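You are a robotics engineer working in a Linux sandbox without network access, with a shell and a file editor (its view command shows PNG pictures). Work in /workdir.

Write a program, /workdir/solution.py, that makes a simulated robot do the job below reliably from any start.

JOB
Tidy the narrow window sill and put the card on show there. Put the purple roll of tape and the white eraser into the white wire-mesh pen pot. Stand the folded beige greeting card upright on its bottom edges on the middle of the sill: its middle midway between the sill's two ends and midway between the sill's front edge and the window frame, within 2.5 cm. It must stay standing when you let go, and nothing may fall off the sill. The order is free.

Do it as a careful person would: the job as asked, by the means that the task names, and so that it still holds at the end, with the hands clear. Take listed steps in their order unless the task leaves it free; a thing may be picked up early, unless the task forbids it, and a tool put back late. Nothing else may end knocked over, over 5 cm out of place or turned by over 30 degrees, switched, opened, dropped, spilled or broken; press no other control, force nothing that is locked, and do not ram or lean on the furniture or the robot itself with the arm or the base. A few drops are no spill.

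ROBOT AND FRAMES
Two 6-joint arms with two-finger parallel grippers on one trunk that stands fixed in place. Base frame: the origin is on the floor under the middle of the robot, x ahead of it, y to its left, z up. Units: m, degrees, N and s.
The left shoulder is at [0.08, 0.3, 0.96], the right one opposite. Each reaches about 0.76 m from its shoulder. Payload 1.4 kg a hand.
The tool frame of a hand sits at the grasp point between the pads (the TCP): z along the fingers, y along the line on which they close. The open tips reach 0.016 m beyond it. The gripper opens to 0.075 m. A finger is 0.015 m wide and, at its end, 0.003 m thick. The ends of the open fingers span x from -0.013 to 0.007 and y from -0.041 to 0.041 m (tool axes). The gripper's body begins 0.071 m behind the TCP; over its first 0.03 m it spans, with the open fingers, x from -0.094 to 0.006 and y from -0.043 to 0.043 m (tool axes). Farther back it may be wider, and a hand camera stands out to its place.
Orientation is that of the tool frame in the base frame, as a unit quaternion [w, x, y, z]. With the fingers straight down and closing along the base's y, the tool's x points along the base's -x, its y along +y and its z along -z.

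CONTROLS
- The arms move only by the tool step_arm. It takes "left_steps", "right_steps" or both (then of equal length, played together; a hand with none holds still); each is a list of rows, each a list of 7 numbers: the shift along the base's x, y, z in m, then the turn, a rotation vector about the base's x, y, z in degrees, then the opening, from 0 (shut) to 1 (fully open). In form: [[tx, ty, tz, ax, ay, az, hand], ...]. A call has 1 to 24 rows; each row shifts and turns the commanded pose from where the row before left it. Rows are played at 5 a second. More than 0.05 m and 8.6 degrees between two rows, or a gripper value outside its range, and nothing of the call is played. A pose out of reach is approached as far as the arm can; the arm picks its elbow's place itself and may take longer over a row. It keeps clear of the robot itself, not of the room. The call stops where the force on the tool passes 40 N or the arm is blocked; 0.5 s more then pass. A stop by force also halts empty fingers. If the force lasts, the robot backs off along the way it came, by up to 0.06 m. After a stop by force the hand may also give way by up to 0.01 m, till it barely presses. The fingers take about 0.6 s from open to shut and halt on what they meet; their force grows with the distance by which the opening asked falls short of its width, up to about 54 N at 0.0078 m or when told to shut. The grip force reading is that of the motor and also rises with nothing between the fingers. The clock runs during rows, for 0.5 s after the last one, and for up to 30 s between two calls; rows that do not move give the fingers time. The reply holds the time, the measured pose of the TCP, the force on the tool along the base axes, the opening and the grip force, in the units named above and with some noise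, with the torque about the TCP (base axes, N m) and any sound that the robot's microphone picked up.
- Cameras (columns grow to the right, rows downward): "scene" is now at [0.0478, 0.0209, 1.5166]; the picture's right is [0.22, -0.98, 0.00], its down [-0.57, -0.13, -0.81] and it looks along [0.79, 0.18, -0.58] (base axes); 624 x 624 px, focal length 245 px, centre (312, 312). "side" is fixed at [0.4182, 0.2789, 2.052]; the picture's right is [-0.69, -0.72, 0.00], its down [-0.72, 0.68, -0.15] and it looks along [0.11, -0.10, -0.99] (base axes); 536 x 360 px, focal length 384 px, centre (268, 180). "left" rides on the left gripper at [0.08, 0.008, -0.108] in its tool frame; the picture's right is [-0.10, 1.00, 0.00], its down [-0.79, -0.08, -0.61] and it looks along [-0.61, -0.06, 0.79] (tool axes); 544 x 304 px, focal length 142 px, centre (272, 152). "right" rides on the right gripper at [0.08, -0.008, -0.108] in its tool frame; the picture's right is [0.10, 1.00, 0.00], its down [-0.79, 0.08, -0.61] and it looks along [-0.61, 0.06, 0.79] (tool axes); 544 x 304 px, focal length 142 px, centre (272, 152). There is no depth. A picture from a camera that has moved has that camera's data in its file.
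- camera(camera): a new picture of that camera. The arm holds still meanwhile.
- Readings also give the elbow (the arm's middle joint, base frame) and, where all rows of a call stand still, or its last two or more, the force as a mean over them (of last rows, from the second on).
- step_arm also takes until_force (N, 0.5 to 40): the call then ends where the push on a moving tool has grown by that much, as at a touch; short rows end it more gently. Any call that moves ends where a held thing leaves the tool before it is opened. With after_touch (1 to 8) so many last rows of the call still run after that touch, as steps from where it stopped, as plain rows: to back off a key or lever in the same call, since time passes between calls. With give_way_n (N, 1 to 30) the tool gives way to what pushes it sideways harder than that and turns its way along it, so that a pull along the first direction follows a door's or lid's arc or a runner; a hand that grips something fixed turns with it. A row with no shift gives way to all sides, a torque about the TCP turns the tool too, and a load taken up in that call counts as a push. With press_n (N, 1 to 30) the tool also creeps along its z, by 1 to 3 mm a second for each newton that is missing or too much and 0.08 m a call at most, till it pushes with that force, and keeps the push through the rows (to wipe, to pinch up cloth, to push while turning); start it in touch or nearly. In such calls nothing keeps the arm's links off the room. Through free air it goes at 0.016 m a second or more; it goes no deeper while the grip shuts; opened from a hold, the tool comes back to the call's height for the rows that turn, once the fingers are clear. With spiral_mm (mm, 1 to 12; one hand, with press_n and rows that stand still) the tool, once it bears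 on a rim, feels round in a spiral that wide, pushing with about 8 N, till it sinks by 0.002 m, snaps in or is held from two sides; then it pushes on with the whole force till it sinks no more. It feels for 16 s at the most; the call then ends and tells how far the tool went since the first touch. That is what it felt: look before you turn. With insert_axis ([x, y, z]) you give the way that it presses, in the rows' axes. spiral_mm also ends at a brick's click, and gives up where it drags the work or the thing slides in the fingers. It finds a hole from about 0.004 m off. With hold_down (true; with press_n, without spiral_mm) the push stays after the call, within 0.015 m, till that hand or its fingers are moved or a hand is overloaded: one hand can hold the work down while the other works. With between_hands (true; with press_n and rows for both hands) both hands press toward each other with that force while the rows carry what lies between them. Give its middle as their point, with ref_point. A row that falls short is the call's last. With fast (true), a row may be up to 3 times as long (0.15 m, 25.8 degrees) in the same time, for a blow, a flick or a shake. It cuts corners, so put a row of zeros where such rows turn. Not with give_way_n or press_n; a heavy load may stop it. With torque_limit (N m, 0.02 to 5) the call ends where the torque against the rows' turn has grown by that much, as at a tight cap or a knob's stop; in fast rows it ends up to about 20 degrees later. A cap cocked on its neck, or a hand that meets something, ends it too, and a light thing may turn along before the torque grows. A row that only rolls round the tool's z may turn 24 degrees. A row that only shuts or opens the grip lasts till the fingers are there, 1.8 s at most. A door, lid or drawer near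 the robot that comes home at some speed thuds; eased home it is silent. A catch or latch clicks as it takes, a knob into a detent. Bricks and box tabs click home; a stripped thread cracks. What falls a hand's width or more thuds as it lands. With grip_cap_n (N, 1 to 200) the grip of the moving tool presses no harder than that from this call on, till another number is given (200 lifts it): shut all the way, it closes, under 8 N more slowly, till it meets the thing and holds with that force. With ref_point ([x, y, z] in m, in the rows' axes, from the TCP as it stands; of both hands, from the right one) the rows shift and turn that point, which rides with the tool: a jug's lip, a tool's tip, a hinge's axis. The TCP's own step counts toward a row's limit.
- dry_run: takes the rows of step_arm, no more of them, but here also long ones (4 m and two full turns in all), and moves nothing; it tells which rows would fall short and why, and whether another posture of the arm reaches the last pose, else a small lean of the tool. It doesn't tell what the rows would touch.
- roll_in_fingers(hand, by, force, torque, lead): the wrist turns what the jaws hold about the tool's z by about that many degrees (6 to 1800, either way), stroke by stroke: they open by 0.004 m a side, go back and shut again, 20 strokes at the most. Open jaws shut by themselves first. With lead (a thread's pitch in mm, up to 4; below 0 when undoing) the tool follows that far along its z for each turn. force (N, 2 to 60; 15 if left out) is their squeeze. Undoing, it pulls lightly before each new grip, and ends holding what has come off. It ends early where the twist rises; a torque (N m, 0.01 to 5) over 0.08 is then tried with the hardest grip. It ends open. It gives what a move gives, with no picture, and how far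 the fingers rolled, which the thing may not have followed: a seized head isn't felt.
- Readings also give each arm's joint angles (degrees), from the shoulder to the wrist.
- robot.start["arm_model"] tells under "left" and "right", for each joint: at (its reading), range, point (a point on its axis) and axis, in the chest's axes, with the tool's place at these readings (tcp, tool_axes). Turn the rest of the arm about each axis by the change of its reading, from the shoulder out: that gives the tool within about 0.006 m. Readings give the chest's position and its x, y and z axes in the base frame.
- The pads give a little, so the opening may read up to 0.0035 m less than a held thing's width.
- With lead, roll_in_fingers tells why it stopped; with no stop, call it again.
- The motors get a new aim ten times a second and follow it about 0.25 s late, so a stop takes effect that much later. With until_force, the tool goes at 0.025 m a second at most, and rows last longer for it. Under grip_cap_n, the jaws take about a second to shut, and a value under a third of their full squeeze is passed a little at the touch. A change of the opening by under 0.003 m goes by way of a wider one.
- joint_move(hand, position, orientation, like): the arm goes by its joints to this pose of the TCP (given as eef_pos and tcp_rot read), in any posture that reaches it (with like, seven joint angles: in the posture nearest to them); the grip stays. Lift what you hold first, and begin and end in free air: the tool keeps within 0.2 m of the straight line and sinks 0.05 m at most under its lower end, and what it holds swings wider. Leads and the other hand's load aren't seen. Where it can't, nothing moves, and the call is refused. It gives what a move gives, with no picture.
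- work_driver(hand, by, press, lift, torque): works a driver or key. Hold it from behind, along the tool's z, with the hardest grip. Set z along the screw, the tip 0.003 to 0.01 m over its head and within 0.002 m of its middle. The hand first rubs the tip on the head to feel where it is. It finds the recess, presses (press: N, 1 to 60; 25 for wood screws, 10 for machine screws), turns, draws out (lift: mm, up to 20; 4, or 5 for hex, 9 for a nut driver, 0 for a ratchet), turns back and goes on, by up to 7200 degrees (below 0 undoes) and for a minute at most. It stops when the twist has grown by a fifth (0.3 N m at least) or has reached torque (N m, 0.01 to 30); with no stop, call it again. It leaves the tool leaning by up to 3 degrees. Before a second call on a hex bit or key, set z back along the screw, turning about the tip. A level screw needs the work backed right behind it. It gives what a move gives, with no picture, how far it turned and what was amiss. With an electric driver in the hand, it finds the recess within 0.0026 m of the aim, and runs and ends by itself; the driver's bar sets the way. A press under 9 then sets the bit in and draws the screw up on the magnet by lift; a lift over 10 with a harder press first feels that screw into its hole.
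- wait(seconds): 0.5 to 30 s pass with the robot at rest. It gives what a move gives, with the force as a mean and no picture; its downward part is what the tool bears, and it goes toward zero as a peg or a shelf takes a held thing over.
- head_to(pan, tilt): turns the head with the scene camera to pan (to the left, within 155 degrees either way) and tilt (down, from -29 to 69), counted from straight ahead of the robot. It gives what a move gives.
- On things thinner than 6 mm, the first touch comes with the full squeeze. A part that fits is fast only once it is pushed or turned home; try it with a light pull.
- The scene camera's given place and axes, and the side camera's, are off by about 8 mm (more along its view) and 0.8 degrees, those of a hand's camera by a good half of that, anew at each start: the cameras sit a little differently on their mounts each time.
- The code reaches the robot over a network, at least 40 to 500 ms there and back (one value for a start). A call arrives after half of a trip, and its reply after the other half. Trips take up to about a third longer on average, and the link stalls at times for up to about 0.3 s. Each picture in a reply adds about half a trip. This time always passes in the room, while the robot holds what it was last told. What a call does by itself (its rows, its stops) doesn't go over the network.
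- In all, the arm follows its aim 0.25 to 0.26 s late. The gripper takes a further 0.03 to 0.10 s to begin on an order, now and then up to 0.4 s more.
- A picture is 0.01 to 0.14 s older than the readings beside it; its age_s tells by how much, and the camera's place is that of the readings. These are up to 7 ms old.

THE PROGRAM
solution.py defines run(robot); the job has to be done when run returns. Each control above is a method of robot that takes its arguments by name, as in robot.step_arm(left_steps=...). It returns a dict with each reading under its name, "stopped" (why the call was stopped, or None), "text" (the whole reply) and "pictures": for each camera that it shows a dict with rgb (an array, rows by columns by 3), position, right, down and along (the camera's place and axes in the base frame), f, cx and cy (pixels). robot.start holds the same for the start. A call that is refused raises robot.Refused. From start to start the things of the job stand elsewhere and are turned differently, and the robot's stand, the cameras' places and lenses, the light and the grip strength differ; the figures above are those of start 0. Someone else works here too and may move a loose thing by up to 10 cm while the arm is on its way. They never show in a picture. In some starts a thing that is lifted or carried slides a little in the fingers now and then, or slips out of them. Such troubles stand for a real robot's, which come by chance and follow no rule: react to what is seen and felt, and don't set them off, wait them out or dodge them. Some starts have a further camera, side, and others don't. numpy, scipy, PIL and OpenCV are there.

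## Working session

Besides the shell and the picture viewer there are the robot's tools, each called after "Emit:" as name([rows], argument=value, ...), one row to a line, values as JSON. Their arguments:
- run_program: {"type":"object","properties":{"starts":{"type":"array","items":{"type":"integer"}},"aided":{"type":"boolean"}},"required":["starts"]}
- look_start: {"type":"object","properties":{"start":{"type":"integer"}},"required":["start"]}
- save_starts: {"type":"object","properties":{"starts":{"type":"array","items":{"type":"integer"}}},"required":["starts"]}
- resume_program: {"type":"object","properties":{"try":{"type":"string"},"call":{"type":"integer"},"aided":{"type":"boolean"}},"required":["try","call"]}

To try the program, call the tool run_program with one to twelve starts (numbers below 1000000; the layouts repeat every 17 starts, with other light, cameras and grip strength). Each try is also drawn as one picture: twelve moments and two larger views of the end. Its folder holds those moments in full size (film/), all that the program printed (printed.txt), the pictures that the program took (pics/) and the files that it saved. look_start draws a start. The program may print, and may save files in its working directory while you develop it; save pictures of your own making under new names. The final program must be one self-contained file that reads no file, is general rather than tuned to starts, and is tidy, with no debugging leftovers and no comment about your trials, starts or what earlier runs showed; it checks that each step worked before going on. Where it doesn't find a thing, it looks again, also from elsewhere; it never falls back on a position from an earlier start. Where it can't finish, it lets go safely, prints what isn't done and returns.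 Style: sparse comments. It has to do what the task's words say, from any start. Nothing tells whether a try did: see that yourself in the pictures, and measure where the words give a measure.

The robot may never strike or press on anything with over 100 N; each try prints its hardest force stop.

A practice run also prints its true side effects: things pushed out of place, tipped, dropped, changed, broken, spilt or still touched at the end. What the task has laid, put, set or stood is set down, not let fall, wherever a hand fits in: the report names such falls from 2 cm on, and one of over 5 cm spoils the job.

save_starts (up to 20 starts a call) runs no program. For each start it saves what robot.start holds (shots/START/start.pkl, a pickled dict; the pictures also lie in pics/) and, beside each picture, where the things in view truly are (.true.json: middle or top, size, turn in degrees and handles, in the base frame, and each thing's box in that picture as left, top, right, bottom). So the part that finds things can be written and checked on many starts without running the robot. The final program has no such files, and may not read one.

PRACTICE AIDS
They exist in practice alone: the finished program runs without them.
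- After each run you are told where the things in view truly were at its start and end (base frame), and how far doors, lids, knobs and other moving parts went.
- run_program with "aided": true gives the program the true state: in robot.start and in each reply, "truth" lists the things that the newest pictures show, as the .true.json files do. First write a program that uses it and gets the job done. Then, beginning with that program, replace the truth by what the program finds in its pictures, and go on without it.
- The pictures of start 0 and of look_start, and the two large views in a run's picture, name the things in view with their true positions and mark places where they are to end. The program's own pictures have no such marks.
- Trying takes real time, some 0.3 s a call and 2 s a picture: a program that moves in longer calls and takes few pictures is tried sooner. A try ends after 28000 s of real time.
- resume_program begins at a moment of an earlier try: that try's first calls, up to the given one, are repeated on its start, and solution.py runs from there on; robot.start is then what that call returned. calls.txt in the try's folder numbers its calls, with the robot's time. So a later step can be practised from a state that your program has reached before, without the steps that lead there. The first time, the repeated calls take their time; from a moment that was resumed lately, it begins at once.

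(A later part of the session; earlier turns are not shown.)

```bash
cd /workdir && ls && cat mk.sh && wc -l src/* && cat src/a_geo.py src/b_view.py
```

```text
E.npy
E2.npy
VS.pkl
VS2.pkl
ba.py
ba2.py
cache.py
dev.py
ds.py
e.py
e1.py
e2.py
e3.py
ed.py
explib.py
fing.py
fr.py
kin.py
mk.sh
mont.py
o1.txt
o2.txt
pics
prep.py
replay.py
runs
setE.py
shots
show.py
sl.py
sol.py
solution.py
src
src_v1
st.py
start0
summ.py
t1.py
t2.py
t3.py
t4.py
t5.py
t6.py
t7.py
t8.py
t9.py
tomo.py
tp.py
tperc.py
tplan.py
tr.py
util.py
v
vc.py
vis0.py
vis1.py
vis2.py
vp.py
cat src/*.py > sol.py
if [ "$1" = dev ]; then cat sol.py dev.py > solution.py; fi
if [ "$1" = final ]; then cp sol.py solution.py; fi
   77 src/a_geo.py
  203 src/b_view.py
  252 src/c_things.py
   32 src/d_arm.py
  167 src/e_room.py
  126 src/f_plan.py
  187 src/g_ctl.py
  299 src/h_job.py
 1343 total
"""Puts the tape roll and the eraser into the pen pot and stands the card on the middle of the sill.

Every picture is located against the window's edges, which also corrects the arms' readings.
Places are kept in the sill's frame: axes as the base's, origin on the middle of the sill's top.
"""
import cv2
import numpy as np
from scipy.ndimage import uniform_filter1d
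from scipy.spatial.transform import Rotation

UP = np.array([0.0, 0.0, 1.0])


def turn(vector):
    return Rotation.from_rotvec(vector).as_matrix()


def turn_of(R):
    return Rotation.from_matrix(R).as_rotvec()


def aim(heading, tilt):
    """Tool axes with the fingers tilted from straight down toward a heading (degrees)."""
    angles = np.stack(np.broadcast_arrays(heading, 180.0 - np.asarray(tilt)), -1)
    return Rotation.from_euler('ZY', angles, degrees=True).as_matrix()


def unit(v):
    return v / (np.linalg.norm(v, axis=-1, keepdims=True) + 1e-12)


def grid(*axes):
    return np.stack(np.meshgrid(*axes, indexing='ij'), -1).reshape(-1, len(axes)).astype(float)


def steps(reach, step):
    n = int(reach / step + 1e-6)
    return np.arange(-n, n + 1) * step


def arc(radius, z, start=0, end=360, n=16):
    a = np.radians(np.linspace(start, end, n + 1))
    return np.c_[radius * np.cos(a), radius * np.sin(a), np.full(n + 1, z)]


def chop(points, n=1):
    """Cuts each leg of a polyline into n strokes (start, end)."""
    P = np.asarray(points, float)
    Q = np.concatenate([np.linspace(a, b, n + 1)[:-1] for a, b in zip(P, P[1:])] + [P[-1:]])
    return np.stack([Q[:-1], Q[1:]], 1)


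def outside(*excess):
    """Signed distance to a solid, from how far a point lies beyond each of its square-set bounds."""
    return np.sqrt(sum(np.maximum(e, 0) ** 2 for e in excess)) + np.minimum(np.maximum.reduce(excess), 0)


def ahead(heading):
    a = np.radians(heading)
    return np.stack([np.cos(a), np.sin(a), 0 * a], -1)


def climb(score, x, step, halvings=5):
    """Pattern search for the nearest peak of a score that takes a batch of rows."""
    x, step = np.array(x, float), np.array(step, float)
    moves = grid(*[[0, -1, 1] if s else [0] for s in step])
    for _ in range(40):
        s = score(x + moves * step)
        i = s.argmax()
        x = x + moves[i] * step
        if i == 0:
            step, halvings = step / 2, halvings - 1
            if not halvings:
                break
    return x, s[i]


# ---------------------------------------------------------------- pictures

SILL_FRONT, SILL_HALF, FRAME_X, REVEAL_Y = -0.0575, 0.694, 0.086, 0.665
# Long edges of the window: axis (1 y, 2 z), x, z or y, from, to, brighter side (0 either).
WINDOW_EDGES = np.array([
    [1, -.0554, -.0035, -.68, .68, 1],
    [1, .0876, .0488, .04, .60, 1],
    [1, .1136, .0505, .05, .59, -1],
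    [1, .1387, .0520, .05, .59, 1],
    [1, .0667, .0381, -.64, -.02, 1],
    [1, .0695, .0970, -.56, -.09, 1],
    [1, .0985, .1010, -.55, -.09, -1],
    [2, .0833, .6662, .02, .60, 1],
    [2, .0859, .6192, .06, .60, 1],
    [2, .1111, .6170, .07, .60, -1],
    [2, .1343, .6151, .07, .60, 1],
    [2, .1355, .0309, .07, .60, -1],
    [2, .1144, .0262, .07, .60, 1],
    [2, .0700, -.0795, .12, .60, 1],
    [2, .1012, -.5715, .12, .60, 1],
    [2, .1218, -.5667, .12, .60, -1],
    [2, .0806, -.0120, .05, .60, 0],
])
# Outline of one fully open finger as its own hand camera sees it (tool axes).
FINGER_OUTLINE = np.array([[-.035, .0385, -.022], [-.003, .0371, .012], [.004, .0392, .0186],
                           [.005, .0413, .0181], [.007, .0425, -.002], [.007, .0541, -.035]])


def sample(image, uv):
    m = uv.reshape(-1, 2).astype(np.float32)
    n = len(m)
    m = np.concatenate([m, np.zeros((512 - n % 512, 2), np.float32)]).reshape(-1, 512, 2)
    out = cv2.remap(image, m, None, cv2.INTER_LINEAR, borderMode=cv2.BORDER_CONSTANT)
    return out.reshape((-1,) + image.shape[2:])[:n].reshape(uv.shape[:-1] + image.shape[2:])


def slopes(image, sigma):
    b = cv2.GaussianBlur(image, (0, 0), sigma)
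    return np.dstack([cv2.Sobel(b, -1, 1, 0), cv2.Sobel(b, -1, 0, 1)]) / 8


class View:
    """A picture with its camera's place p and axes R (columns right, down, along)."""

    def __init__(self, picture):
        self.rgb, self.f = picture['rgb'], picture['f']
        self.centre = np.array([picture['cx'], picture['cy']]) - 0.5
        self.p = np.array(picture['position'], float)
        self.R = turn(turn_of(np.c_[picture['right'], picture['down'], picture['along']]))
        self.light = np.log(self.rgb.astype(np.float32).mean(2) + 25)
        self.slope = slopes(self.light, 0.7)
        self.free = np.ones(self.light.shape, np.float32)

    def pixel(self, P):
        d = ((P - self.p).reshape(-1, 3) @ self.R).reshape(np.shape(P))
        return np.clip(self.centre + self.f * d[..., :2] / np.maximum(d[..., 2:], 1e-4), -9999, 9999)

    def ray(self, uv):
        return unit(np.concatenate([(uv - self.centre) / self.f, np.ones(uv.shape[:-1] + (1,))], -1) @ self.R.T)

    def trace(self, strokes):
        """Middle, right-hand normal and length of strokes in the picture."""
        uv = self.pixel(strokes)
        t = uv[..., 1, :] - uv[..., 0, :]
        length = np.hypot(t[..., 0], t[..., 1]) + 1e-6
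        return uv[..., 0, :] + t / 2, t[..., ::-1] * [-1, 1] / length[..., None], length

    def hide(self, P, margin=2):
        """Takes the hull of these points out of the search."""
        P = P[(P - self.p) @ self.R[:, 2] > 0.01]
        if len(P) > 2:
            hull = cv2.convexHull(self.pixel(P).round().astype(np.int32))
            cv2.fillConvexPoly(self.free, hull, 0)
            cv2.polylines(self.free, [hull], True, 0, 2 * margin)

    def mount(self):
        """Finds the camera's shift on its mount from the open fingers; the view is in tool axes."""
        strokes = np.r_[chop(FINGER_OUTLINE, 6), chop((FINGER_OUTLINE * [1, -1, 1])[::-1], 6)]

        def score(shifts):
            uv, n, length = self.trace(strokes - shifts[:, None, None])
            w = np.sqrt(length)
            return (np.tanh(-(sample(self.slope, uv) * n).sum(-1) / 0.25) * w).sum(1) / w.sum(1)

        shifts = grid(steps(.014, .0015), steps(.014, .0015), steps(.021, .003)) @ self.R.T
        return climb(score, shifts[score(shifts).argmax()], [.001] * 3)

    def square_up(self, span):
        """Turns the camera by up to span degrees till the picture's lines run along y and z."""
        grey = np.clip((self.light - 3.2) * 105, 0, 255).astype(np.uint8)
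        lines = cv2.createLineSegmentDetector(0, 1.0, 0.6, 0.8).detect(cv2.GaussianBlur(grey, (0, 0), 0.7))[0]
        if lines is None:
            return
        lines = lines.reshape(-1, 2, 2)
        length = np.linalg.norm(lines[:, 0] - lines[:, 1], axis=1)
        keep = (length > 16) & (sample(self.free, lines.mean(1)) > 0.5)
        lines, length = lines[keep], length[keep]
        normals = unit(np.cross(self.ray(lines[:, 0]), self.ray(lines[:, 1])))
        sigma, span = 0.002 + 0.25 / length, np.radians(span)
        turns = grid(*[steps(span, span / 6)] * 3)
        miss = np.abs(turn(turns)[:, 1:] @ normals.T).min(1)
        votes = (length * np.exp(-0.5 * (miss / (sigma + span / 6)) ** 2)).sum(1)
        D = turn(turns[(votes * np.exp(-0.08 * (turns ** 2).sum(1) / span ** 2)).argmax()])
        for slack in (3, 3, 2, 2, 1, 1, 1):
            m = normals @ D.T
            axes = np.eye(3)[1 + np.abs(m[:, 1:]).argmin(1)]
            r, J = (m * axes).sum(1), np.cross(m, axes)
            w = 1 / sigma ** 2 / (1 + (r / (slack * sigma)) ** 2) ** 2
            prior = 4 / span ** 2
            D = turn(-np.linalg.solve(J.T * w @ J + prior * np.eye(3), J.T * w @ r + prior * turn_of(D))) @ D
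        self.R = D @ self.R

    def window_edges(self, gap):
        for k, (axis, x, other, low, high, _) in enumerate(WINDOW_EDGES):
            t = np.linspace(low, high, 700)
            P = grid([x], t, [other]) if axis == 1 else grid([x], [other], t)
            uv = self.pixel(P)
            keep = ((P - self.p) @ self.R[:, 2] > 0.03) & (sample(self.free, uv) > 0.99)
            keep &= (uv > 3).all(1) & (uv < np.array(self.free.shape[::-1]) - 4).all(1)
            if keep.sum() > 3:
                P, uv = P[keep], uv[keep]
                i = np.unique(np.linalg.norm(uv - uv[0], axis=1) // gap, return_index=True)[1]
                if len(i) > 3:
                    yield k, P[i], unit(uv[-1] - uv[0])[::-1] * [-1, 1]

    def slide(self, span, step):
        """Shifts the camera by up to span to where the window's edges fit best."""
        offsets = [steps(s, step) for s in span]
        votes = [np.zeros((len(offsets[0]), len(offsets[i]))) for i in (2, 1)]
        for k, P, n in self.window_edges(8):
            axis, side = int(WINDOW_EDGES[k, 0]), WINDOW_EDGES[k, 5]
            if side:
                d = grid(*[[0] if i == axis else offsets[i] for i in range(3)])
                g = sample(self.slope, self.pixel(P - d[:, None])) @ n
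                votes[axis - 1] += np.tanh(side * g / 0.08).sum(1).reshape(votes[axis - 1].shape) / (len(P) + 8)
        shifts = grid(*offsets)
        total = (votes[0][:, None, :] + votes[1][:, :, None]).ravel() - 0.5 * ((shifts / span) ** 2).sum(1)
        self.p = self.p + shifts[total.argmax()]

    def edge_misses(self, reach):
        """For each window edge: how far off it is seen, weights, and derivatives by the camera's pose."""
        along = steps(reach, 0.5)
        for k, P, n in self.window_edges(5):
            side, uv, j = WINDOW_EDGES[k, 5], self.pixel(P), np.arange(len(P))
            g = sample(self.slope, uv[:, None] + along[:, None] * n) @ n
            g = cv2.blur(g * side if side else np.abs(g), (1, 3))
            i = np.clip((g * np.exp(-0.5 * (along / reach) ** 2)).argmax(1), 1, len(along) - 2)
            a, b, c = g[j, i - 1], g[j, i], g[j, i + 1]
            peak = (b >= a) & (b >= c) & (b > 0.008)
            miss = np.where(peak, along[i] + 0.25 * (a - c) / np.minimum(a - 2 * b + c, -1e-6), 0)
            weight = peak * np.tanh(b / 0.04) ** 2 * (25 if side else 8) / (len(P) + 10)
            J = np.stack([(self.pixel(P + 1e-4 * e) - uv) @ n for e in np.eye(3)], 1) / 1e-4
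            yield k, miss, weight, np.c_[-J, np.cross(J, P - self.p)]

    def locate(self, span, turn_span):
        """Fits the camera's pose to the window; returns the fit's covariance and its support."""
        self.square_up(turn_span)
        self.slide(np.array(span, float), max(0.002, max(span) / 45))
        p0, R0 = self.p, self.R
        H = prior = np.diag([0.012 ** -2] * 3 + [0.005 ** -2] * 3)
        support = 0
        for reach, slack in ((3, 1.5), (2.5, 1), (2, 0.7), (2, 0.7)):
            rows = list(self.edge_misses(reach))
            if not rows:
                break
            miss, weight, J = (np.concatenate([row[i] for row in rows]) for i in (1, 2, 3))
            x, drift = np.zeros(6), np.r_[self.p - p0, turn_of(self.R @ R0.T)]
            for _ in range(3):
                w = weight / (1 + ((miss - J @ x) / slack) ** 2) ** 2
                H = J.T * w @ J + prior
                x = np.linalg.solve(H, J.T * w @ miss - prior @ drift)
            self.p, self.R, support = self.p + x[:3], turn(x[3:]) @ self.R, w.sum() / 25
        return np.linalg.inv(H), support

    def prepare(self):
        """Colour against the white of the sill, and sharp edges other than the window's own."""
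        r, g, b = cv2.split(np.log(cv2.GaussianBlur(self.rgb.astype(np.float32), (0, 0), 0.8) + 20))
        chroma = np.dstack([r - b, (r + b) / 2 - g])
        top = self.rgb.max(2).astype(np.float32)
        ys = steps(0.6, 0.01)
        uv = self.pixel(np.r_[grid(np.arange(-.05, .08, .02), ys, [0]), grid([FRAME_X], ys, [.015, .03])])
        usable = (np.abs(sample(top, uv) - 140) < 100) & (sample(self.free, uv) > 0.5)
        white = np.median(sample(chroma, uv)[usable] if usable.sum() > 10 else chroma.reshape(-1, 2), 0)
        clipped = np.clip((top[..., None] - 234) / 20, 0, 1)
        self.chroma = (1 - clipped) * (chroma - white) + clipped * (chroma - white.clip(0)).clip(0) * [1, 0]
        self.chroma = self.chroma.astype(np.float32)
        self.warmth = [slopes(self.chroma[..., 0], 0.5), slopes(self.chroma[..., 0], 1.8) * 1.7]
        band = np.zeros(top.shape, np.uint8)
        for x, z in ((SILL_FRONT, -.004), (SILL_FRONT + .003, 0), (FRAME_X, 0)):
            P = grid([x], ys, [z])
            line = self.pixel(P[(P - self.p) @ self.R[:, 2] > 0.02]).round().astype(np.int32)
            cv2.polylines(band, [line], False, 1, 3)
        uv = grid(*map(np.arange, top.shape))[:, ::-1].reshape(top.shape + (2,))
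        across = unit((np.cross(self.ray(uv), [0, 1, 0]) @ self.R)[..., :2]).astype(np.float32)
        soft = slopes(self.light, 3.5)
        self.sharp = []
        for sigma, gain in ((0.7, 1.0), (1.4, 1.7)):
            g = (slopes(self.light, sigma) - soft) * gain
            self.sharp.append(g - band[..., None] * (g * across).sum(-1, keepdims=True) * across)
        contrast = np.clip(np.percentile(np.linalg.norm(self.sharp[0], axis=2), 97) / 0.19, 0.4, 1)
        self.sharp = [g / np.float32(contrast) for g in self.sharp]
```

```bash
cd /workdir && cat src/c_things.py
```

```text
# ---------------------------------------------------------------- things

class Thing:
    """A shape, with poses (x, y, yaw) on the sill or (x, y, yaw, z, roll, pitch) anywhere.

    Strokes of side 1 run anticlockwise round something darker; of side 0, they are any edge.
    Where the sill's own lines look like the thing, it counts only by what it scores beyond them.
    """
    yaws, softness, colour_weight, like_the_sill = [0.0], 0.04, 0.0, False

    def frames(self, poses, eye=None):
        poses = np.atleast_2d(poses)
        full = np.zeros((len(poses), 6))
        full[:, :poses.shape[1]] = poses
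        if len(self.yaws) == 1 and eye is not None:
            full[:, 2] = np.arctan2(full[:, 1] - eye[1], full[:, 0] - eye[0])
        return Rotation.from_euler('ZXY', full[:, [2, 4, 5]]).as_matrix(), full[:, [0, 1, 3]]

    def place(self, points, pose):
        R, t = self.frames(pose)
        return points @ R[0].T + t[0]

    def distance(self, P):
        return outside(np.hypot(P[..., 0], P[..., 1]) - self.radius, P[..., 2] - self.height)

    def shown(self, eyes):
        return np.ones((len(eyes), len(self.side))), self.side

    def colour(self, view, R, t):
        uv = view.pixel(self.spots @ R.transpose(0, 2, 1) + t[:, None])
        seen = sample(view.free, uv)
        return (self.tint(sample(view.chroma, uv)) * seen).sum(1) / (seen.sum(1) + 0.15 * len(self.spots))

    def fit(self, view, uv, n, side, coarse):
        across, along = split(sample(view.sharp[coarse], uv), n)
        return squash(np.where(side > 0, across, 0.6 * np.abs(across)) - 0.5 * along, self.softness)

    def score(self, view, poses, coarse=False):
        R, t = self.frames(poses, view.p)
        strokes = self.strokes.reshape(-1, 3) @ R.transpose(0, 2, 1) + t[:, None]
        uv, n, length = view.trace(strokes.reshape(len(R), -1, 2, 3))
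        weight, side = self.shown(((view.p - t)[:, None] @ R)[:, 0])
        weight = weight * np.minimum(length, 15)
        seen = weight * sample(view.free, uv)
        edges = (self.fit(view, uv, n, side, coarse) * seen).sum(1) / (0.7 * seen.sum(1) + 0.3 * weight.sum(1) + 1e-6)
        x = R[:, 0] @ self.hull.T + t[:, :1]
        astray = (x.max(1) - FRAME_X - 0.003).clip(0) + (SILL_FRONT + 0.006 - t[:, 0]).clip(0)
        return edges - 25 * astray + (self.colour_weight * self.colour(view, R, t) if self.colour_weight else 0)

    def promising(self, view, places):
        R, t = self.frames(places, view.p)
        match = self.colour(view, R, t)
        return match > max(0.15, 0.5 * match.max())

    def find(self, view, near=None, reach=0.13):
        """The best pose on the sill, anywhere or near a known one, and its score."""
        xs, ys = np.arange(SILL_FRONT + 0.004, FRAME_X - 0.008, 0.004), steps(REVEAL_Y - 0.035, 0.004)
        places, yaws = grid(xs, ys, [0]), self.yaws if near is None else self.yaws_near(near[2])
        tried = (np.abs(places[:, 1] - view.p[1]) < 0.13 + 1.1 * view.p[2]) & (self.distance(view.p - places) > 0.025)
        if near is not None:
            tried &= np.linalg.norm(places[:, :2] - near[:2], axis=1) < reach
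        if tried.any():
            tried[tried] = self.promising(view, places[tried])
        if not tried.any():
            return None, 0.0

        def kept(X):
            if near is None:
                return 0
            d = X - near
            same_place = 1 / (1 + (d[..., :2] ** 2).sum(-1) / 0.015 ** 2)
            return self.enough * (0.2 * same_place + 0.25 / (1 + (np.sin(d[..., 2]) / 0.12) ** 2))

        poses = (places[tried, None] + np.outer(yaws, [0, 0, 1])).reshape(-1, 3)
        scores = np.concatenate([self.score(view, poses[i:i + 3000], True) for i in range(0, len(poses), 3000)])
        if self.like_the_sill:
            table = np.zeros((len(places), len(yaws)))
            table[tried] = scores.clip(0).reshape(-1, len(yaws))
            scores -= uniform_filter1d(table, 45, axis=0)[tried].ravel()
        scores, found = scores + kept(poses), []
        for _ in range(6):
            pose = poses[scores.argmax()]
            scores[np.linalg.norm((poses - pose) * [1, 1, 0.05], axis=1) < 0.012] = -9
            step = np.array([.002, .002, .06 * (len(yaws) > 1)])
            pose = climb(lambda X: self.score(view, X, True) + kept(X), pose, step, 2)[0]
            pose, score = climb(lambda X: self.score(view, X) + kept(X), pose, step / 2, 3)
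            if self.like_the_sill:
                score -= np.median(self.score(view, pose + grid([0], [-.09, -.06, .06, .09], [0]))).clip(0)
            found.append((pose, score))
        pose, score = max(found, key=lambda f: f[1])
        return pose, score - kept(pose) + 0.2 * self.enough * (near is not None and np.abs(pose - near)[:2].max() < 0.008)

    def yaws_near(self, yaw):
        return self.yaws


def split(g, n):
    return g[..., 0] * n[..., 0] + g[..., 1] * n[..., 1], np.abs(g[..., 0] * n[..., 1] - g[..., 1] * n[..., 0])


def squash(fit, softness):
    return np.maximum(fit, fit / 2) / (np.abs(fit) + softness)


def wall(radius, height):
    """Outline of the near wall of a cylinder that is seen along +x."""
    near = arc(radius, 0, 98, 262, 8)
    return np.r_[chop(near), chop([near[-1], near[-1] + height * UP], 3),
                 chop(near[::-1] + height * UP), chop([near[0] + height * UP, near[0]], 3)]


def sides(*groups):
    return (np.concatenate([g for g, _ in groups]),
            np.concatenate([np.full(len(g), side) for g, side in groups]))


class Tape(Thing):
    name, radius, height, colour_weight, softness, enough = 'tape roll', 0.021, 0.02, 0.5, 0.08, 0.35
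    strokes, side = sides((wall(radius, height), 1), (chop(arc(.0148, height, n=12)), 1),
                          (chop(arc(radius, height, -80, 80, 6)), 0))
    spots = np.r_[arc(radius, .006, 120, 240, 9), arc(radius, .014, 115, 245, 9), arc(.018, height, n=8)]
    hull = np.r_[arc(radius, 0), arc(radius, height)]

    def tint(self, c):
        return np.tanh(c[..., 1] / 0.06)


class Stamp(Thing):
    """Known by its wooden handle."""
    name, radius, height, colour_weight, enough = 'stamp', 0.033, 0.078, 0.5, 0.65
    flank = np.array([[0, .007, .02], [0, .007, .034], [0, .0095, .044], [0, .013, .053]])
    knob = arc(.0152, 0, 0, 180, 6)[:, :2] @ [[0, 1, 0], [.64, 0, .77]] + .0625 * UP
    strokes, side = sides((chop(np.r_[flank, knob, flank[::-1] * [1, -1, 1]][::-1]), 1))
    spots = np.r_[grid([-.013], [-.012, .012], [.009]), grid([0], [0], [.025, .035, .045]), grid([0], [-.006, .006], [.054, .062])]
    hull = np.r_[arc(.036, 0, n=8), arc(.036, .018, n=8), arc(.017, .06, n=8), arc(.012, .08, n=8)]

    def tint(self, c):
        return np.clip(c[..., 0] / 0.3, 0, 1)

    def fit(self, view, uv, n, side, coarse):
        across, along = split(sample(view.warmth[coarse], uv), n)
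        return squash(-across - 0.5 * along, 0.03)


class Pot(Thing):
    name, radius, height, softness, enough = 'pen pot', 0.04, 0.098, 0.03, 0.22
    strokes, side = sides((chop(arc(.041, height, 360, 0, 24)), 1), (chop(arc(.0355, height, n=24)), 1),
                          (chop(arc(radius, 0, 95, 265, 12)), 1), (chop(arc(radius, .0065, 265, 95, 12)), 1),
                          (chop(arc(.038, .0055, 85, -85, 12)), 0), (chop(arc(radius, .091, 100, 260, 10)), 0),
                          (chop([[-.004, -.039, .01], [-.004, -.039, .09]], 8), 0),
                          (chop([[-.004, .039, .09], [-.004, .039, .01]], 8), 0))
    hull = np.r_[arc(radius, 0), arc(radius, height)]

    def promising(self, view, places):
        return (places[:, 0] < FRAME_X - 0.03) & (sample(view.free, view.pixel(places + 0.05 * UP)) > 0)


class Eraser(Thing):
    name, yaws, softness, enough = 'eraser', np.radians(np.arange(-90, 90, 10)), 0.04, 0.27
    colour_weight, like_the_sill = 0.6, True

    def __init__(self, width=0.022, height=0.012):
        self.size = np.array([0.062, width, height])
        corners = np.array([[1, 1, 0], [-1, 1, 0], [-1, -1, 0], [1, -1, 0]]) * self.size / 2
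        self.height = height
        strokes, face, kind = [], [], []
        for k in range(4):
            a, b, h, n = corners[k], corners[(k + 1) % 4], height * UP, 3 if k % 2 else 6
            for j, part in enumerate((chop([a, b], n), chop([b + h, a + h], n), chop([b, b + h]))):
                strokes.append(part)
                face += [k] * len(part)
                kind += [j] * len(part)
        self.strokes, self.face, self.kind = np.concatenate(strokes), np.array(face), np.array(kind)
        self.hull = self.strokes[:, 0]
        self.spots = grid(steps(.024, .012), [-width / 4, width / 4], [height])

    def tint(self, c):
        return -np.clip((c[..., 0] - 0.1) / 0.2, 0, 1)

    def distance(self, P):
        d = np.abs(P - self.height / 2 * UP) - self.size / 2
        return outside(d[..., 0], d[..., 1], d[..., 2])

    def shown(self, eyes):
        x, y = eyes[:, 0], eyes[:, 1]
        facing = np.c_[y, -x, -y, x] > self.size[[1, 0, 1, 0]] / 2
        own, beside = facing[:, self.face], facing[:, (self.face + 1) % 4]
        weight = np.choose(self.kind, [own, np.where(own, 1, 0.7), own != beside])
        return weight, own

    def promising(self, view, places):
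        busy = np.linalg.norm(view.sharp[1], axis=2) * view.free
        busy = cv2.dilate(cv2.GaussianBlur(busy, (0, 0), 1), np.ones((5, 5), np.uint8))
        spots = np.r_[arc(.012, .006, n=6), arc(.03, .006, n=12)]
        level = sample(busy, view.pixel(places[:, None] + spots)).max(1)
        corner = (places[:, 0] < -0.03) & (np.abs(places[:, 1]) > 0.59)
        return (level > 0.01) & ~corner & (sample(view.free, view.pixel(places + .006 * UP)) > 0)


class Card(Thing):
    """At yaw 0 the rear panel runs along y and the fold is on the right."""
    name, yaws, height, colour_weight, enough = 'card', np.radians(np.arange(-180, 180, 8)), 0.148, 0.3, 0.7
    rear, fold, front = np.array([[.028, .0525, 0], [.028, -.0525, 0], [-.028, .0365, 0]])
    strokes = np.r_[chop([fold, rear, rear + height * UP, fold + height * UP], 7),
                    chop([fold, front, front + height * UP, fold + height * UP, fold], 7)]
    hull = strokes[:, 0]
    spots = np.r_[grid([0], [.12, .5, .88], [.02, .07, .13]) @ [UP, rear - fold, UP],
                  grid([0], [.12, .5, .88], [.02, .07, .13]) @ [UP, front - fold, UP]] + fold

    def tint(self, c):
        return np.clip(np.minimum(c[..., 0] / 0.15, (0.75 - c[..., 0]) / 0.15), 0, 1) * np.clip(-c[..., 1] / 0.02, 0, 1)

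    def distance(self, P):
        gaps = []
        for edge in (self.rear, self.front):
            along, Q = unit(edge - self.fold), P - (edge + self.fold) / 2
            gaps.append(outside(np.abs(Q @ along) - .0525, np.abs(Q @ np.cross(along, UP)), Q[..., 2] - self.height))
        return np.minimum(*gaps)

    def meets(self, eyes, rays, before=np.inf):
        """Whether rays from the eyes meet a panel."""
        met = False
        for edge in (self.rear, self.front):
            along = unit(edge - self.fold)
            normal = np.cross(along, UP)
            t = (self.fold - eyes) @ normal / (rays @ normal + 1e-9)
            hit = eyes + t[..., None] * rays - self.fold
            met = met | ((t < before) & (np.abs(hit @ along - .0525) < .0525) & (np.abs(hit[..., 2] - .074) < .074))
        return met

    def shown(self, eyes):
        eyes = eyes[:, None]
        rays = self.strokes.mean(1) - eyes
        aside = unit(np.cross(rays, self.strokes[:, 1] - self.strokes[:, 0])) * 0.003
        return ~self.meets(eyes, rays, 0.999), 1.0 * self.meets(eyes, rays - aside) - self.meets(eyes, rays + aside)

    def fit(self, view, uv, n, side, coarse):
        across, along = split(sample(view.warmth[coarse], uv), n)
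        edge = super().fit(view, uv, n, 0, coarse)
        return np.where(side == 0, 0.4 + edge, squash(-side * across - 0.5 * along, 0.02) + 0.6 * edge)

    def promising(self, view, places):
        sparse = np.round(places[:, :2] / 0.004).sum(1) % 2 == 1
        return super().promising(view, places) & sparse & (places[:, 0] < FRAME_X - 0.025)

    def yaws_near(self, yaw):
        return yaw + np.radians([-12, -6, 0, 6, 12])


TAPE, STAMP, POT, ERASER, CARD = Tape(), Stamp(), Pot(), Eraser(), Card()
```

```bash
cd /workdir && cat src/d_arm.py src/e_room.py src/f_plan.py
```

```text
# ---------------------------------------------------------------- kinematics

UPPER_ARM, FOREARM, FOREARM_BEND = 0.264, 0.2522, 13.8
WRIST_IN_TOOL, WRIST_LINK = np.array([-0.044, 0, -0.167]), 0.074


def posture(root, p, R):
    """Joint places and axes for tool poses, and the reach to spare (m, below 0 out of reach)."""
    z = R[..., 2]
    wrist = p + R @ WRIST_IN_TOOL
    out = unit((wrist - root) * [1, 1, 0])
    side = np.cross(UP, out)
    link = unit(z - (z * side).sum(-1, keepdims=True) * side)
    shoulder, pitch = root + 0.02 * out, wrist - WRIST_LINK * link
    span = np.linalg.norm(pitch - shoulder, axis=-1)

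    def lean(v):
        return np.arctan2((v * out).sum(-1), v[..., 2])

    inner = np.arccos(np.clip((UPPER_ARM ** 2 + span ** 2 - FOREARM ** 2) / (2 * UPPER_ARM * span), -1, 1))
    upper = (lean(pitch - shoulder) - inner)[..., None]
    elbow = shoulder + UPPER_ARM * (np.sin(upper) * out + np.cos(upper) * UP)
    yaw_axis = np.cross(side, link)
    wrist_pitch = (np.degrees(lean(link) - lean(pitch - elbow)) - FOREARM_BEND + 180) % 360 - 180
    wrist_yaw = np.degrees(np.arcsin(np.clip((z * side).sum(-1), -1, 1)))
    roll = np.degrees(np.arccos(np.clip((R[..., 0] * yaw_axis).sum(-1), -1, 1)))
    angles = np.minimum.reduce([84 - np.abs(wrist_pitch), 78 - np.abs(wrist_yaw), 116 - roll])
    spare = np.minimum(1.3 * (UPPER_ARM + FOREARM - span), 0.008 + 0.002 * angles)
    places = np.stack([root + 0 * wrist, shoulder, elbow, pitch, wrist, wrist], -2)
    return places, np.stack([UP + 0 * side, side, side, side, yaw_axis, z], -2), spare


# ---------------------------------------------------------------- room and plans
# A hand pose is (x, y, z, heading, tilt, opening), in m and degrees.

FULL_OPENING, ROOMY = 0.075, 0.02
# Boxes, low and high corner: wall, bottom rail, glass, mullion, left stile, sash, its handle, reveals.
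FIXTURES = np.array([
    [0, -2, -1, 1, 2, -.03], [.085, -1, -1, 1, 1, .05], [.108, -1, -1, 1, 1, 1], [.08, -.012, -1, 1, .032, 1],
    [.084, .615, -1, 1, 1, 1], [.065, -1, .037, 1, -.008, 1], [0, -.065, .3, 1, -.025, .48],
    [0, .665, -1, 1, 2, 1], [0, -2, -1, 1, -.665, 1],
])
SILL = np.array([SILL_FRONT, -SILL_HALF, -.03, 1, SILL_HALF, 0])
# Spheres (x, y, z, radius) in tool axes; a finger's y counts from its pad.
FINGER = np.array([
    [.006, .0015, .015, .0015], [-.005, .0015, .015, .0015], [.005, .002, .007, .002], [-.011, .002, .007, .002],
    [.004, .003, -.001, .003], [-.017, .003, -.001, .003], [.003, .004, -.009, .004], [-.022, .004, -.011, .004],
    [.002, .005, -.017, .005], [-.032, .004, -.02, .004], [.001, .007, -.026, .007], [-.043, .004, -.03, .004],
    [-.001, .009, -.036, .009], [-.025, .009, -.04, .009], [-.058, .005, -.042, .005], [-.003, .011, -.047, .011],
    [-.005, .014, -.058, .014], [-.035, .013, -.06, .013], [-.075, .006, -.051, .006], [-.094, .006, -.056, .006],
])
PALM = np.r_[grid([-.087, -.047, -.007], [-.035, 0, .035], [-.083], [.015]),
             grid([-.044], [0], [-.115, -.15], [.033]), [[-.044, 0, -.185, .045]]]
LENS = np.array([[.087, 0, -.118, .023], [.05, 0, -.122, .013], [.015, 0, -.125, .013]])


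class Stuck(Exception):
    """A step can't be done as things stand."""


def box_distance(P, box):
    return outside(*[np.maximum(box[i] - P[..., i], P[..., i] - box[i + 3]) for i in range(3)])


def axes(poses):
    return aim(poses[..., 3], poses[..., 4])


def carried(points, poses):
    """Points given in tool axes, at each hand pose."""
    return points @ np.swapaxes(axes(poses), -1, -2) + poses[..., None, :3]


def tip_drop(tilt):
    return 0.016 * np.cos(np.radians(tilt)) + 0.007 * np.sin(np.radians(tilt))


def shifted(pose, by):
    return pose + np.concatenate([by, np.zeros(np.shape(by))], -1)


def stride(a, b):
    """Length of a move, with turns counted as the way that the wrist goes."""
    d = b - a
    return np.linalg.norm(d[..., :3], axis=-1) + 0.002 * np.linalg.norm(d[..., 3:5], axis=-1)


class Load:
    """A thing in the fingers: its own axes R, its foot t and the hand's way back from it, in tool axes."""

    def __init__(self, thing, place, hand, back, width):
        R, t = thing.frames(place)
        self.thing, self.R, self.t = thing, axes(hand).T @ R[0], (t[0] - hand[:3]) @ axes(hand)
        self.hull, self.back = thing.hull @ self.R.T + self.t, back @ axes(hand)
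        self.middle = self.t + self.R[:, 2] * thing.height / 2
        self.width, self.opening, self.least_width = width, hand[5], 0.00012 if thing is CARD else 0.007
        self.tilt, self.twist, self.level = hand[4], np.degrees(place[2]) - hand[3], hand[2]

    def left_from(self, poses):
        """Where the open hand draws back to from these poses."""
        return shifted(poses, axes(poses) @ self.back)


class Room:
    """Where the things stand, and how much room a hand has among them."""

    def __init__(self):
        self.places = {}

    def gap(self, P, without=()):
        gap = np.minimum.reduce([box_distance(P, box) for box in FIXTURES])
        for thing, place in self.places.items():
            if thing not in without:
                gap = np.minimum(gap, self.gap_to(thing, place, P))
        return gap

    def gap_to(self, thing, place, P):
        R, t = thing.frames(place)
        return thing.distance((P - t[0]) @ R[0])

    def clearance(self, root, poses, load=None, target=None, into=None):
        """Least free room of arm and load at each pose; what may come close has an allowance."""
        R = axes(poses)
        joints, _, room = posture(root, poses[:, :3], R)
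        within = room > -0.005
        poses, R, joints = poses[within], R[within], joints[within]
        spheres = np.r_[FINGER, FINGER * [1, -1, 1, 1], PALM, LENS]
        side = np.r_[np.repeat([1, -1], len(FINGER)), np.zeros(len(PALM) + len(LENS))]
        P = carried(spheres[:, :3], poses) + (side * poses[:, 5:] / 2)[..., None] * R[:, None, :, 1]
        P = np.concatenate([P, joints[:, 3:4], 0.6 * joints[:, 3:4] + 0.4 * joints[:, 2:3]], 1)
        radius, finger = np.r_[spheres[:, 3], 0.05, 0.045], np.r_[side, 0, 0] != 0
        gap = np.minimum(self.gap(P, (target, into)), box_distance(P, SILL) + ROOMY * finger)
        if target in self.places:
            gap = np.minimum(gap, self.gap_to(target, self.places[target], P) + 0.005)
        if into is not None:
            gap = np.minimum(gap, self.gap_to_rim(P))
        gap = (gap - radius).min(1)
        if load is not None:
            P = carried(load.hull, poses)
            gap = np.minimum(gap, np.minimum(self.gap(P, (into,)) + 0.004, box_distance(P, SILL) + 0.012).min(1))
            if into is not None:
                gap = np.minimum(gap, self.gap_to_rim(P).min(1))
        room[within] = np.minimum(room[within], gap)
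        return room

    def gap_to_rim(self, P):
        Q = P - self.places[POT] * [1, 1, 0]
        return outside(np.abs(np.hypot(Q[..., 0], Q[..., 1]) - 0.038) - 0.002, Q[..., 2] - POT.height + 0.005)

    def best(self, cost, room_of, want):
        """Least cost among the candidates, where a lack of room costs too, with its index and room."""
        order, found = np.argsort(cost), (np.inf, 0, -1.0)
        for i in range(0, len(order), 300):
            part = order[i:i + 300]
            if cost[part[0]] >= found[0]:
                break
            room = room_of(part)
            total = cost[part] + np.maximum(want - room, 0) ** 2 / want * 4
            k = total.argmin()
            found = min(found, (total[k], part[k], room[k]))
        return found

    def route(self, root, a, b, load=None, target=None):
        """Poses that lead from a to b clear of everything; a load goes low and over the sill."""
        def vias(end, other):
            heights = np.r_[end[2] + [0, .015, .04, .09], max(a[2], b[2]) + 0.04, 0.2]
            if load is not None:
                heights = np.r_[heights, other[2] + [0, .015]]
            places = grid(end[0] - np.array([0, .025, .06, .13]), [end[1]], np.unique(heights))
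            return np.concatenate([np.c_[places, np.tile([*turned[3:5], b[5]], (len(places), 1))]
                                   for turned in (end, other)])

        first, last = vias(a, b), vias(b, a)
        pairs = grid(range(len(first)), range(len(last))).astype(int)
        paths = np.stack(np.broadcast_arrays(a, first[pairs[:, 0]], last[pairs[:, 1]], b), 1)
        legs = stride(paths[:, :-1], paths[:, 1:])
        if load is not None:
            middles = (paths[:, :-1] + paths[:, 1:]) / 2
            legs = legs * (1 + 15 * (middles[..., 2] - load.level).clip(0) + 100 * (-0.02 - middles[..., 0]).clip(0))
        cost = legs.sum(1) + 0.01 * (legs > 1e-6).sum(1)
        ends = self.clearance(root, np.array([a, b]), load, target)
        share = np.linspace(0, 1, 8 + int(stride(a, b) / 0.025))[1:, None]
        order, found = np.argsort(cost), (np.inf, 0, 0)
        for i in range(0, min(len(order), 1500), 30):
            part = order[i:i + 30]
            if cost[part[0]] >= found[0]:
                break
            poses = (paths[part, :-1, None] + share * np.diff(paths[part], axis=1)[:, :, None]).reshape(-1, 6)
            want = np.minimum(ends[0] + 0.25 * stride(a, poses), ends[1] + 0.25 * stride(b, poses)).clip(None, 0.018)
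            room = self.clearance(root, poses, load, target)
            lack = (want - room).clip(0).reshape(len(part), -1).max(1)
            total = cost[part] + lack ** 2 * 4000
            k = total.argmin()
            found = min(found, (total[k], part[k], room.reshape(len(part), -1)[k].min()))
        if found[2] < min(0, *ends) - 0.003:
            raise Stuck('no free way for the hand')
        return paths[found[1], 1:]


class Grasp:
    """A hand pose round a thing, the pose to come from, and the load that results."""

    def __init__(self, room, root, thing):
        self.thing, place = thing, room.places[thing]
        make = {TAPE: self.round_tape, CARD: self.on_card}.get(thing, self.round_eraser)
        poses, back, cost, settled, width = make(place)

        def room_of(i):
            gaps = [room.clearance(root, shifted(poses[i], k * back[i]), target=thing) for k in (0, 0.5, 1)]
            if thing is CARD:
                R, t = CARD.frames(settled[i])
                gaps.append(room.gap(CARD.hull @ R.transpose(0, 2, 1) + t[:, None], (CARD,)).min(1) + 0.012)
            return np.minimum.reduce(gaps)

        _, i, self.room = room.best(cost, room_of, 0.014)
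        self.place, self.pose, self.before = place, poses[i], shifted(poses[i], back[i])
        self.load = Load(thing, settled[i], poses[i], back[i], width[i])

    @staticmethod
    def low_poses(middle, heading, tilt, short, opening, slant, above):
        at = middle - (0.004 + short[:, None]) * ahead(heading) + np.outer(tip_drop(tilt) + above, UP)
        back = 0.045 * (np.outer(np.cos(slant), UP) - np.sin(slant)[:, None] * ahead(heading))
        return np.c_[at, heading, tilt, opening], back

    def round_tape(self, place):
        heading, tilt, short, opening, slant = grid(steps(90, 5), np.arange(20, 76, 2.5), [0, .004],
                                                    [.054, .062], [0.3, 1.0]).T
        poses, back = self.low_poses(place * [1, 1, 0], heading, tilt, short, opening, slant, 0.001)
        cost = 5e-5 * np.abs(heading) + 1e-4 * np.abs(tilt - 38) + 0.8 * short + 0.001 * slant
        return poses, back, cost, np.tile(place, (len(poses), 1)), np.full(len(poses), 2 * TAPE.radius)

    def round_eraser(self, place):
        length, thickness, _ = self.thing.size
        tilts, slants = np.arange(15, 71, 5), [0.3, 1.0]
        across = grid([-360, -180, 0, 180, 360], steps(24, 6), tilts, [-.008, 0, .008, .016],
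                      thickness + np.array([.018, .028, .04]), slants)
        endwise = grid([-270, -90, 90, 270], steps(8, 4), tilts, [0, .004], [FULL_OPENING], slants)
        rows = np.r_[across, endwise]
        rows = rows[np.abs(np.degrees(place[2]) + rows[:, 0] + rows[:, 1]) < 110]
        quarter, askew, tilt, short, opening, slant = rows.T
        heading, endwise = np.degrees(place[2]) + quarter + askew, quarter % 180 != 0
        middle = place * [1, 1, 0] - (short * ~endwise)[:, None] * ahead(heading - askew)
        poses, back = self.low_poses(middle, heading, tilt, short * endwise, opening, slant, -0.001)
        cost = (2e-5 * np.abs(heading) + 1e-4 * np.abs(tilt - 32) + 0.3 * np.abs(short) + 0.001 * slant
                + 2e-5 * askew ** 2 + np.where(endwise, 0.008 + 0.5 * short, 0.12 * (thickness + 0.04 - opening)))
        settled = np.c_[np.tile(place[:2], (len(rows), 1)), place[2] + np.radians(askew)]
        return poses, back, cost, settled, np.where(endwise, length, thickness)

    def on_card(self, place):
        """Pinches a panel by its free edge, flat, with one finger inside the fold."""
        panel, askew, tilt, z, opening = grid([0, 1], steps(15, 5), np.arange(50, 96, 5), [.085, .105, .125],
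                                              [.032, .044]).T
        edge = np.where(panel[:, None], CARD.rear, CARD.front)
        inward = unit(CARD.fold - edge)
        pinch = edge + 0.016 * inward
        heading = (np.degrees(place[2] + np.arctan2(inward[:, 1], inward[:, 0])) + askew + 180) % 360 - 180
        poses = np.c_[CARD.place(pinch, place) + np.outer(z, UP), heading, tilt, opening]
        yaw = place[2] + np.radians(askew)
        foot = poses[:, :3] - (turn(np.outer(yaw, UP)) @ pinch[..., None])[..., 0]
        cost = 1e-4 * np.abs(tilt - 65) + 0.05 * np.abs(z - 0.105) + 6e-4 * np.abs(askew) + 0.004 * panel
        return poses, -0.055 * ahead(heading), cost, np.c_[foot[:, :2], yaw], np.zeros(len(poses))


def plan_view(room, root, grasp):
    """A pose near the grasp from which the hand camera looks down on a thing, or aslant at the card."""
    pose, tall = grasp.pose, grasp.thing is CARD
    backs, rises = ([.075, .11, .15], [0, .02, .04]) if tall else ([0, .025, .05, .08], [.05, .07, .1, .13])
    turned, tilt, back, rise = grid([0, 0.25, 0.5, 0.75, 1], np.arange(25, 71, 5), backs, rises).T
    heading = pose[3] * (1 - turned)
    at = pose[:3] - back[:, None] * ahead(heading) + np.outer(rise, UP)
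    poses = np.c_[at, heading, tilt, np.full(len(at), pose[5])]
    eye = carried(LENS[:1, :3], poses)[:, 0, 2]
    cost = (0.1 * stride(poses, grasp.before) + 0.5 * (0.1 - eye).clip(0) + 2e-4 * (np.abs(heading) - 55).clip(0)
            + 4e-4 * (tilt - 55).clip(0) + tall * 1e-3 * (40 - np.abs(heading - pose[3])).clip(0))
    return poses[room.best(cost, lambda i: room.clearance(root, poses[i]), ROOMY)[1]]


def plan_release(room, root, load):
    """The pose that holds a load lowest in the pot's mouth, the pose over it, and the room there."""
    heading, tilt, z = grid(steps(75, 7.5), np.arange(15, 96, 5), np.arange(0.07, 0.135, 0.004)).T
    poses = np.c_[np.zeros((len(z), 3)), heading, tilt, np.full(len(z), min(load.width + 0.012, FULL_OPENING))]
    poses[:, :3] = room.places[POT] * [1, 1, 0] + np.outer(z, UP) - axes(poses) @ load.middle
    lowest = carried(load.hull, poses)[..., 2].min(1)
    rise = np.outer(np.maximum(POT.height + 0.02 - lowest, 0.138 - poses[:, 2]).clip(0.005), UP)
    cost = 0.3 * z + 2e-5 * np.abs(heading) + 3e-5 * np.abs(tilt - load.tilt) + 2e-4 * (tilt - 55).clip(0)

    def room_of(i):
        return np.minimum.reduce([room.clearance(root, shifted(poses[i], k * rise[i]), load, into=POT)
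                                  for k in (0, 0.33, 0.67, 1)])

    _, i, gap = room.best(cost, room_of, 0.013)
    return poses[i], shifted(poses[i], rise[i]), gap


def plan_beside(room, root, load, start, over):
    """A low pose beside the pot, so that a load rises only at the end of its way; None if there is none."""
    way = over[1] - start[1]
    short, height, x = grid(np.arange(0.12, abs(way) - 0.03, 0.015), [0.015, 0.03], [0.01, 0.025]).T
    if len(short):
        hull = carried(load.hull, over)
        poses = shifted(over, np.c_[x - hull[:, 0].mean(), -np.sign(way) * short, height - hull[:, 2].min()])
        cost = 0.05 * short + 0.3 * height - 0.05 * x
        _, i, gap = room.best(cost, lambda i: room.clearance(root, poses[i], load), ROOMY)
        if gap > 0.012:
            return poses[i]
    return None


class Setting:
    """The best of several places (x, y, yaw) for a load, with the hand's pose there."""

    def __init__(self, room, root, load, places, cost):
        heading = (np.degrees(places[:, 2]) - load.twist + 180) % 360 - 180
        poses = np.c_[places, heading, np.tile([load.tilt, load.opening], (len(places), 1))]
        poses[:, :3] = places * [1, 1, 0] - axes(poses) @ load.t

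        def room_of(i):
            overhang = carried(load.hull, poses[i])[..., 0].min(1) - SILL_FRONT
            return np.minimum.reduce([room.clearance(root, shifted(poses[i], 0.008 * UP), load), overhang,
                                      room.clearance(root, poses[i]) + 0.002, room.clearance(root, load.left_from(poses[i]))])

        self.cost, i, self.room = room.best(cost, room_of, 0.014)
        self.pose, self.place = poses[i], places[i]
```

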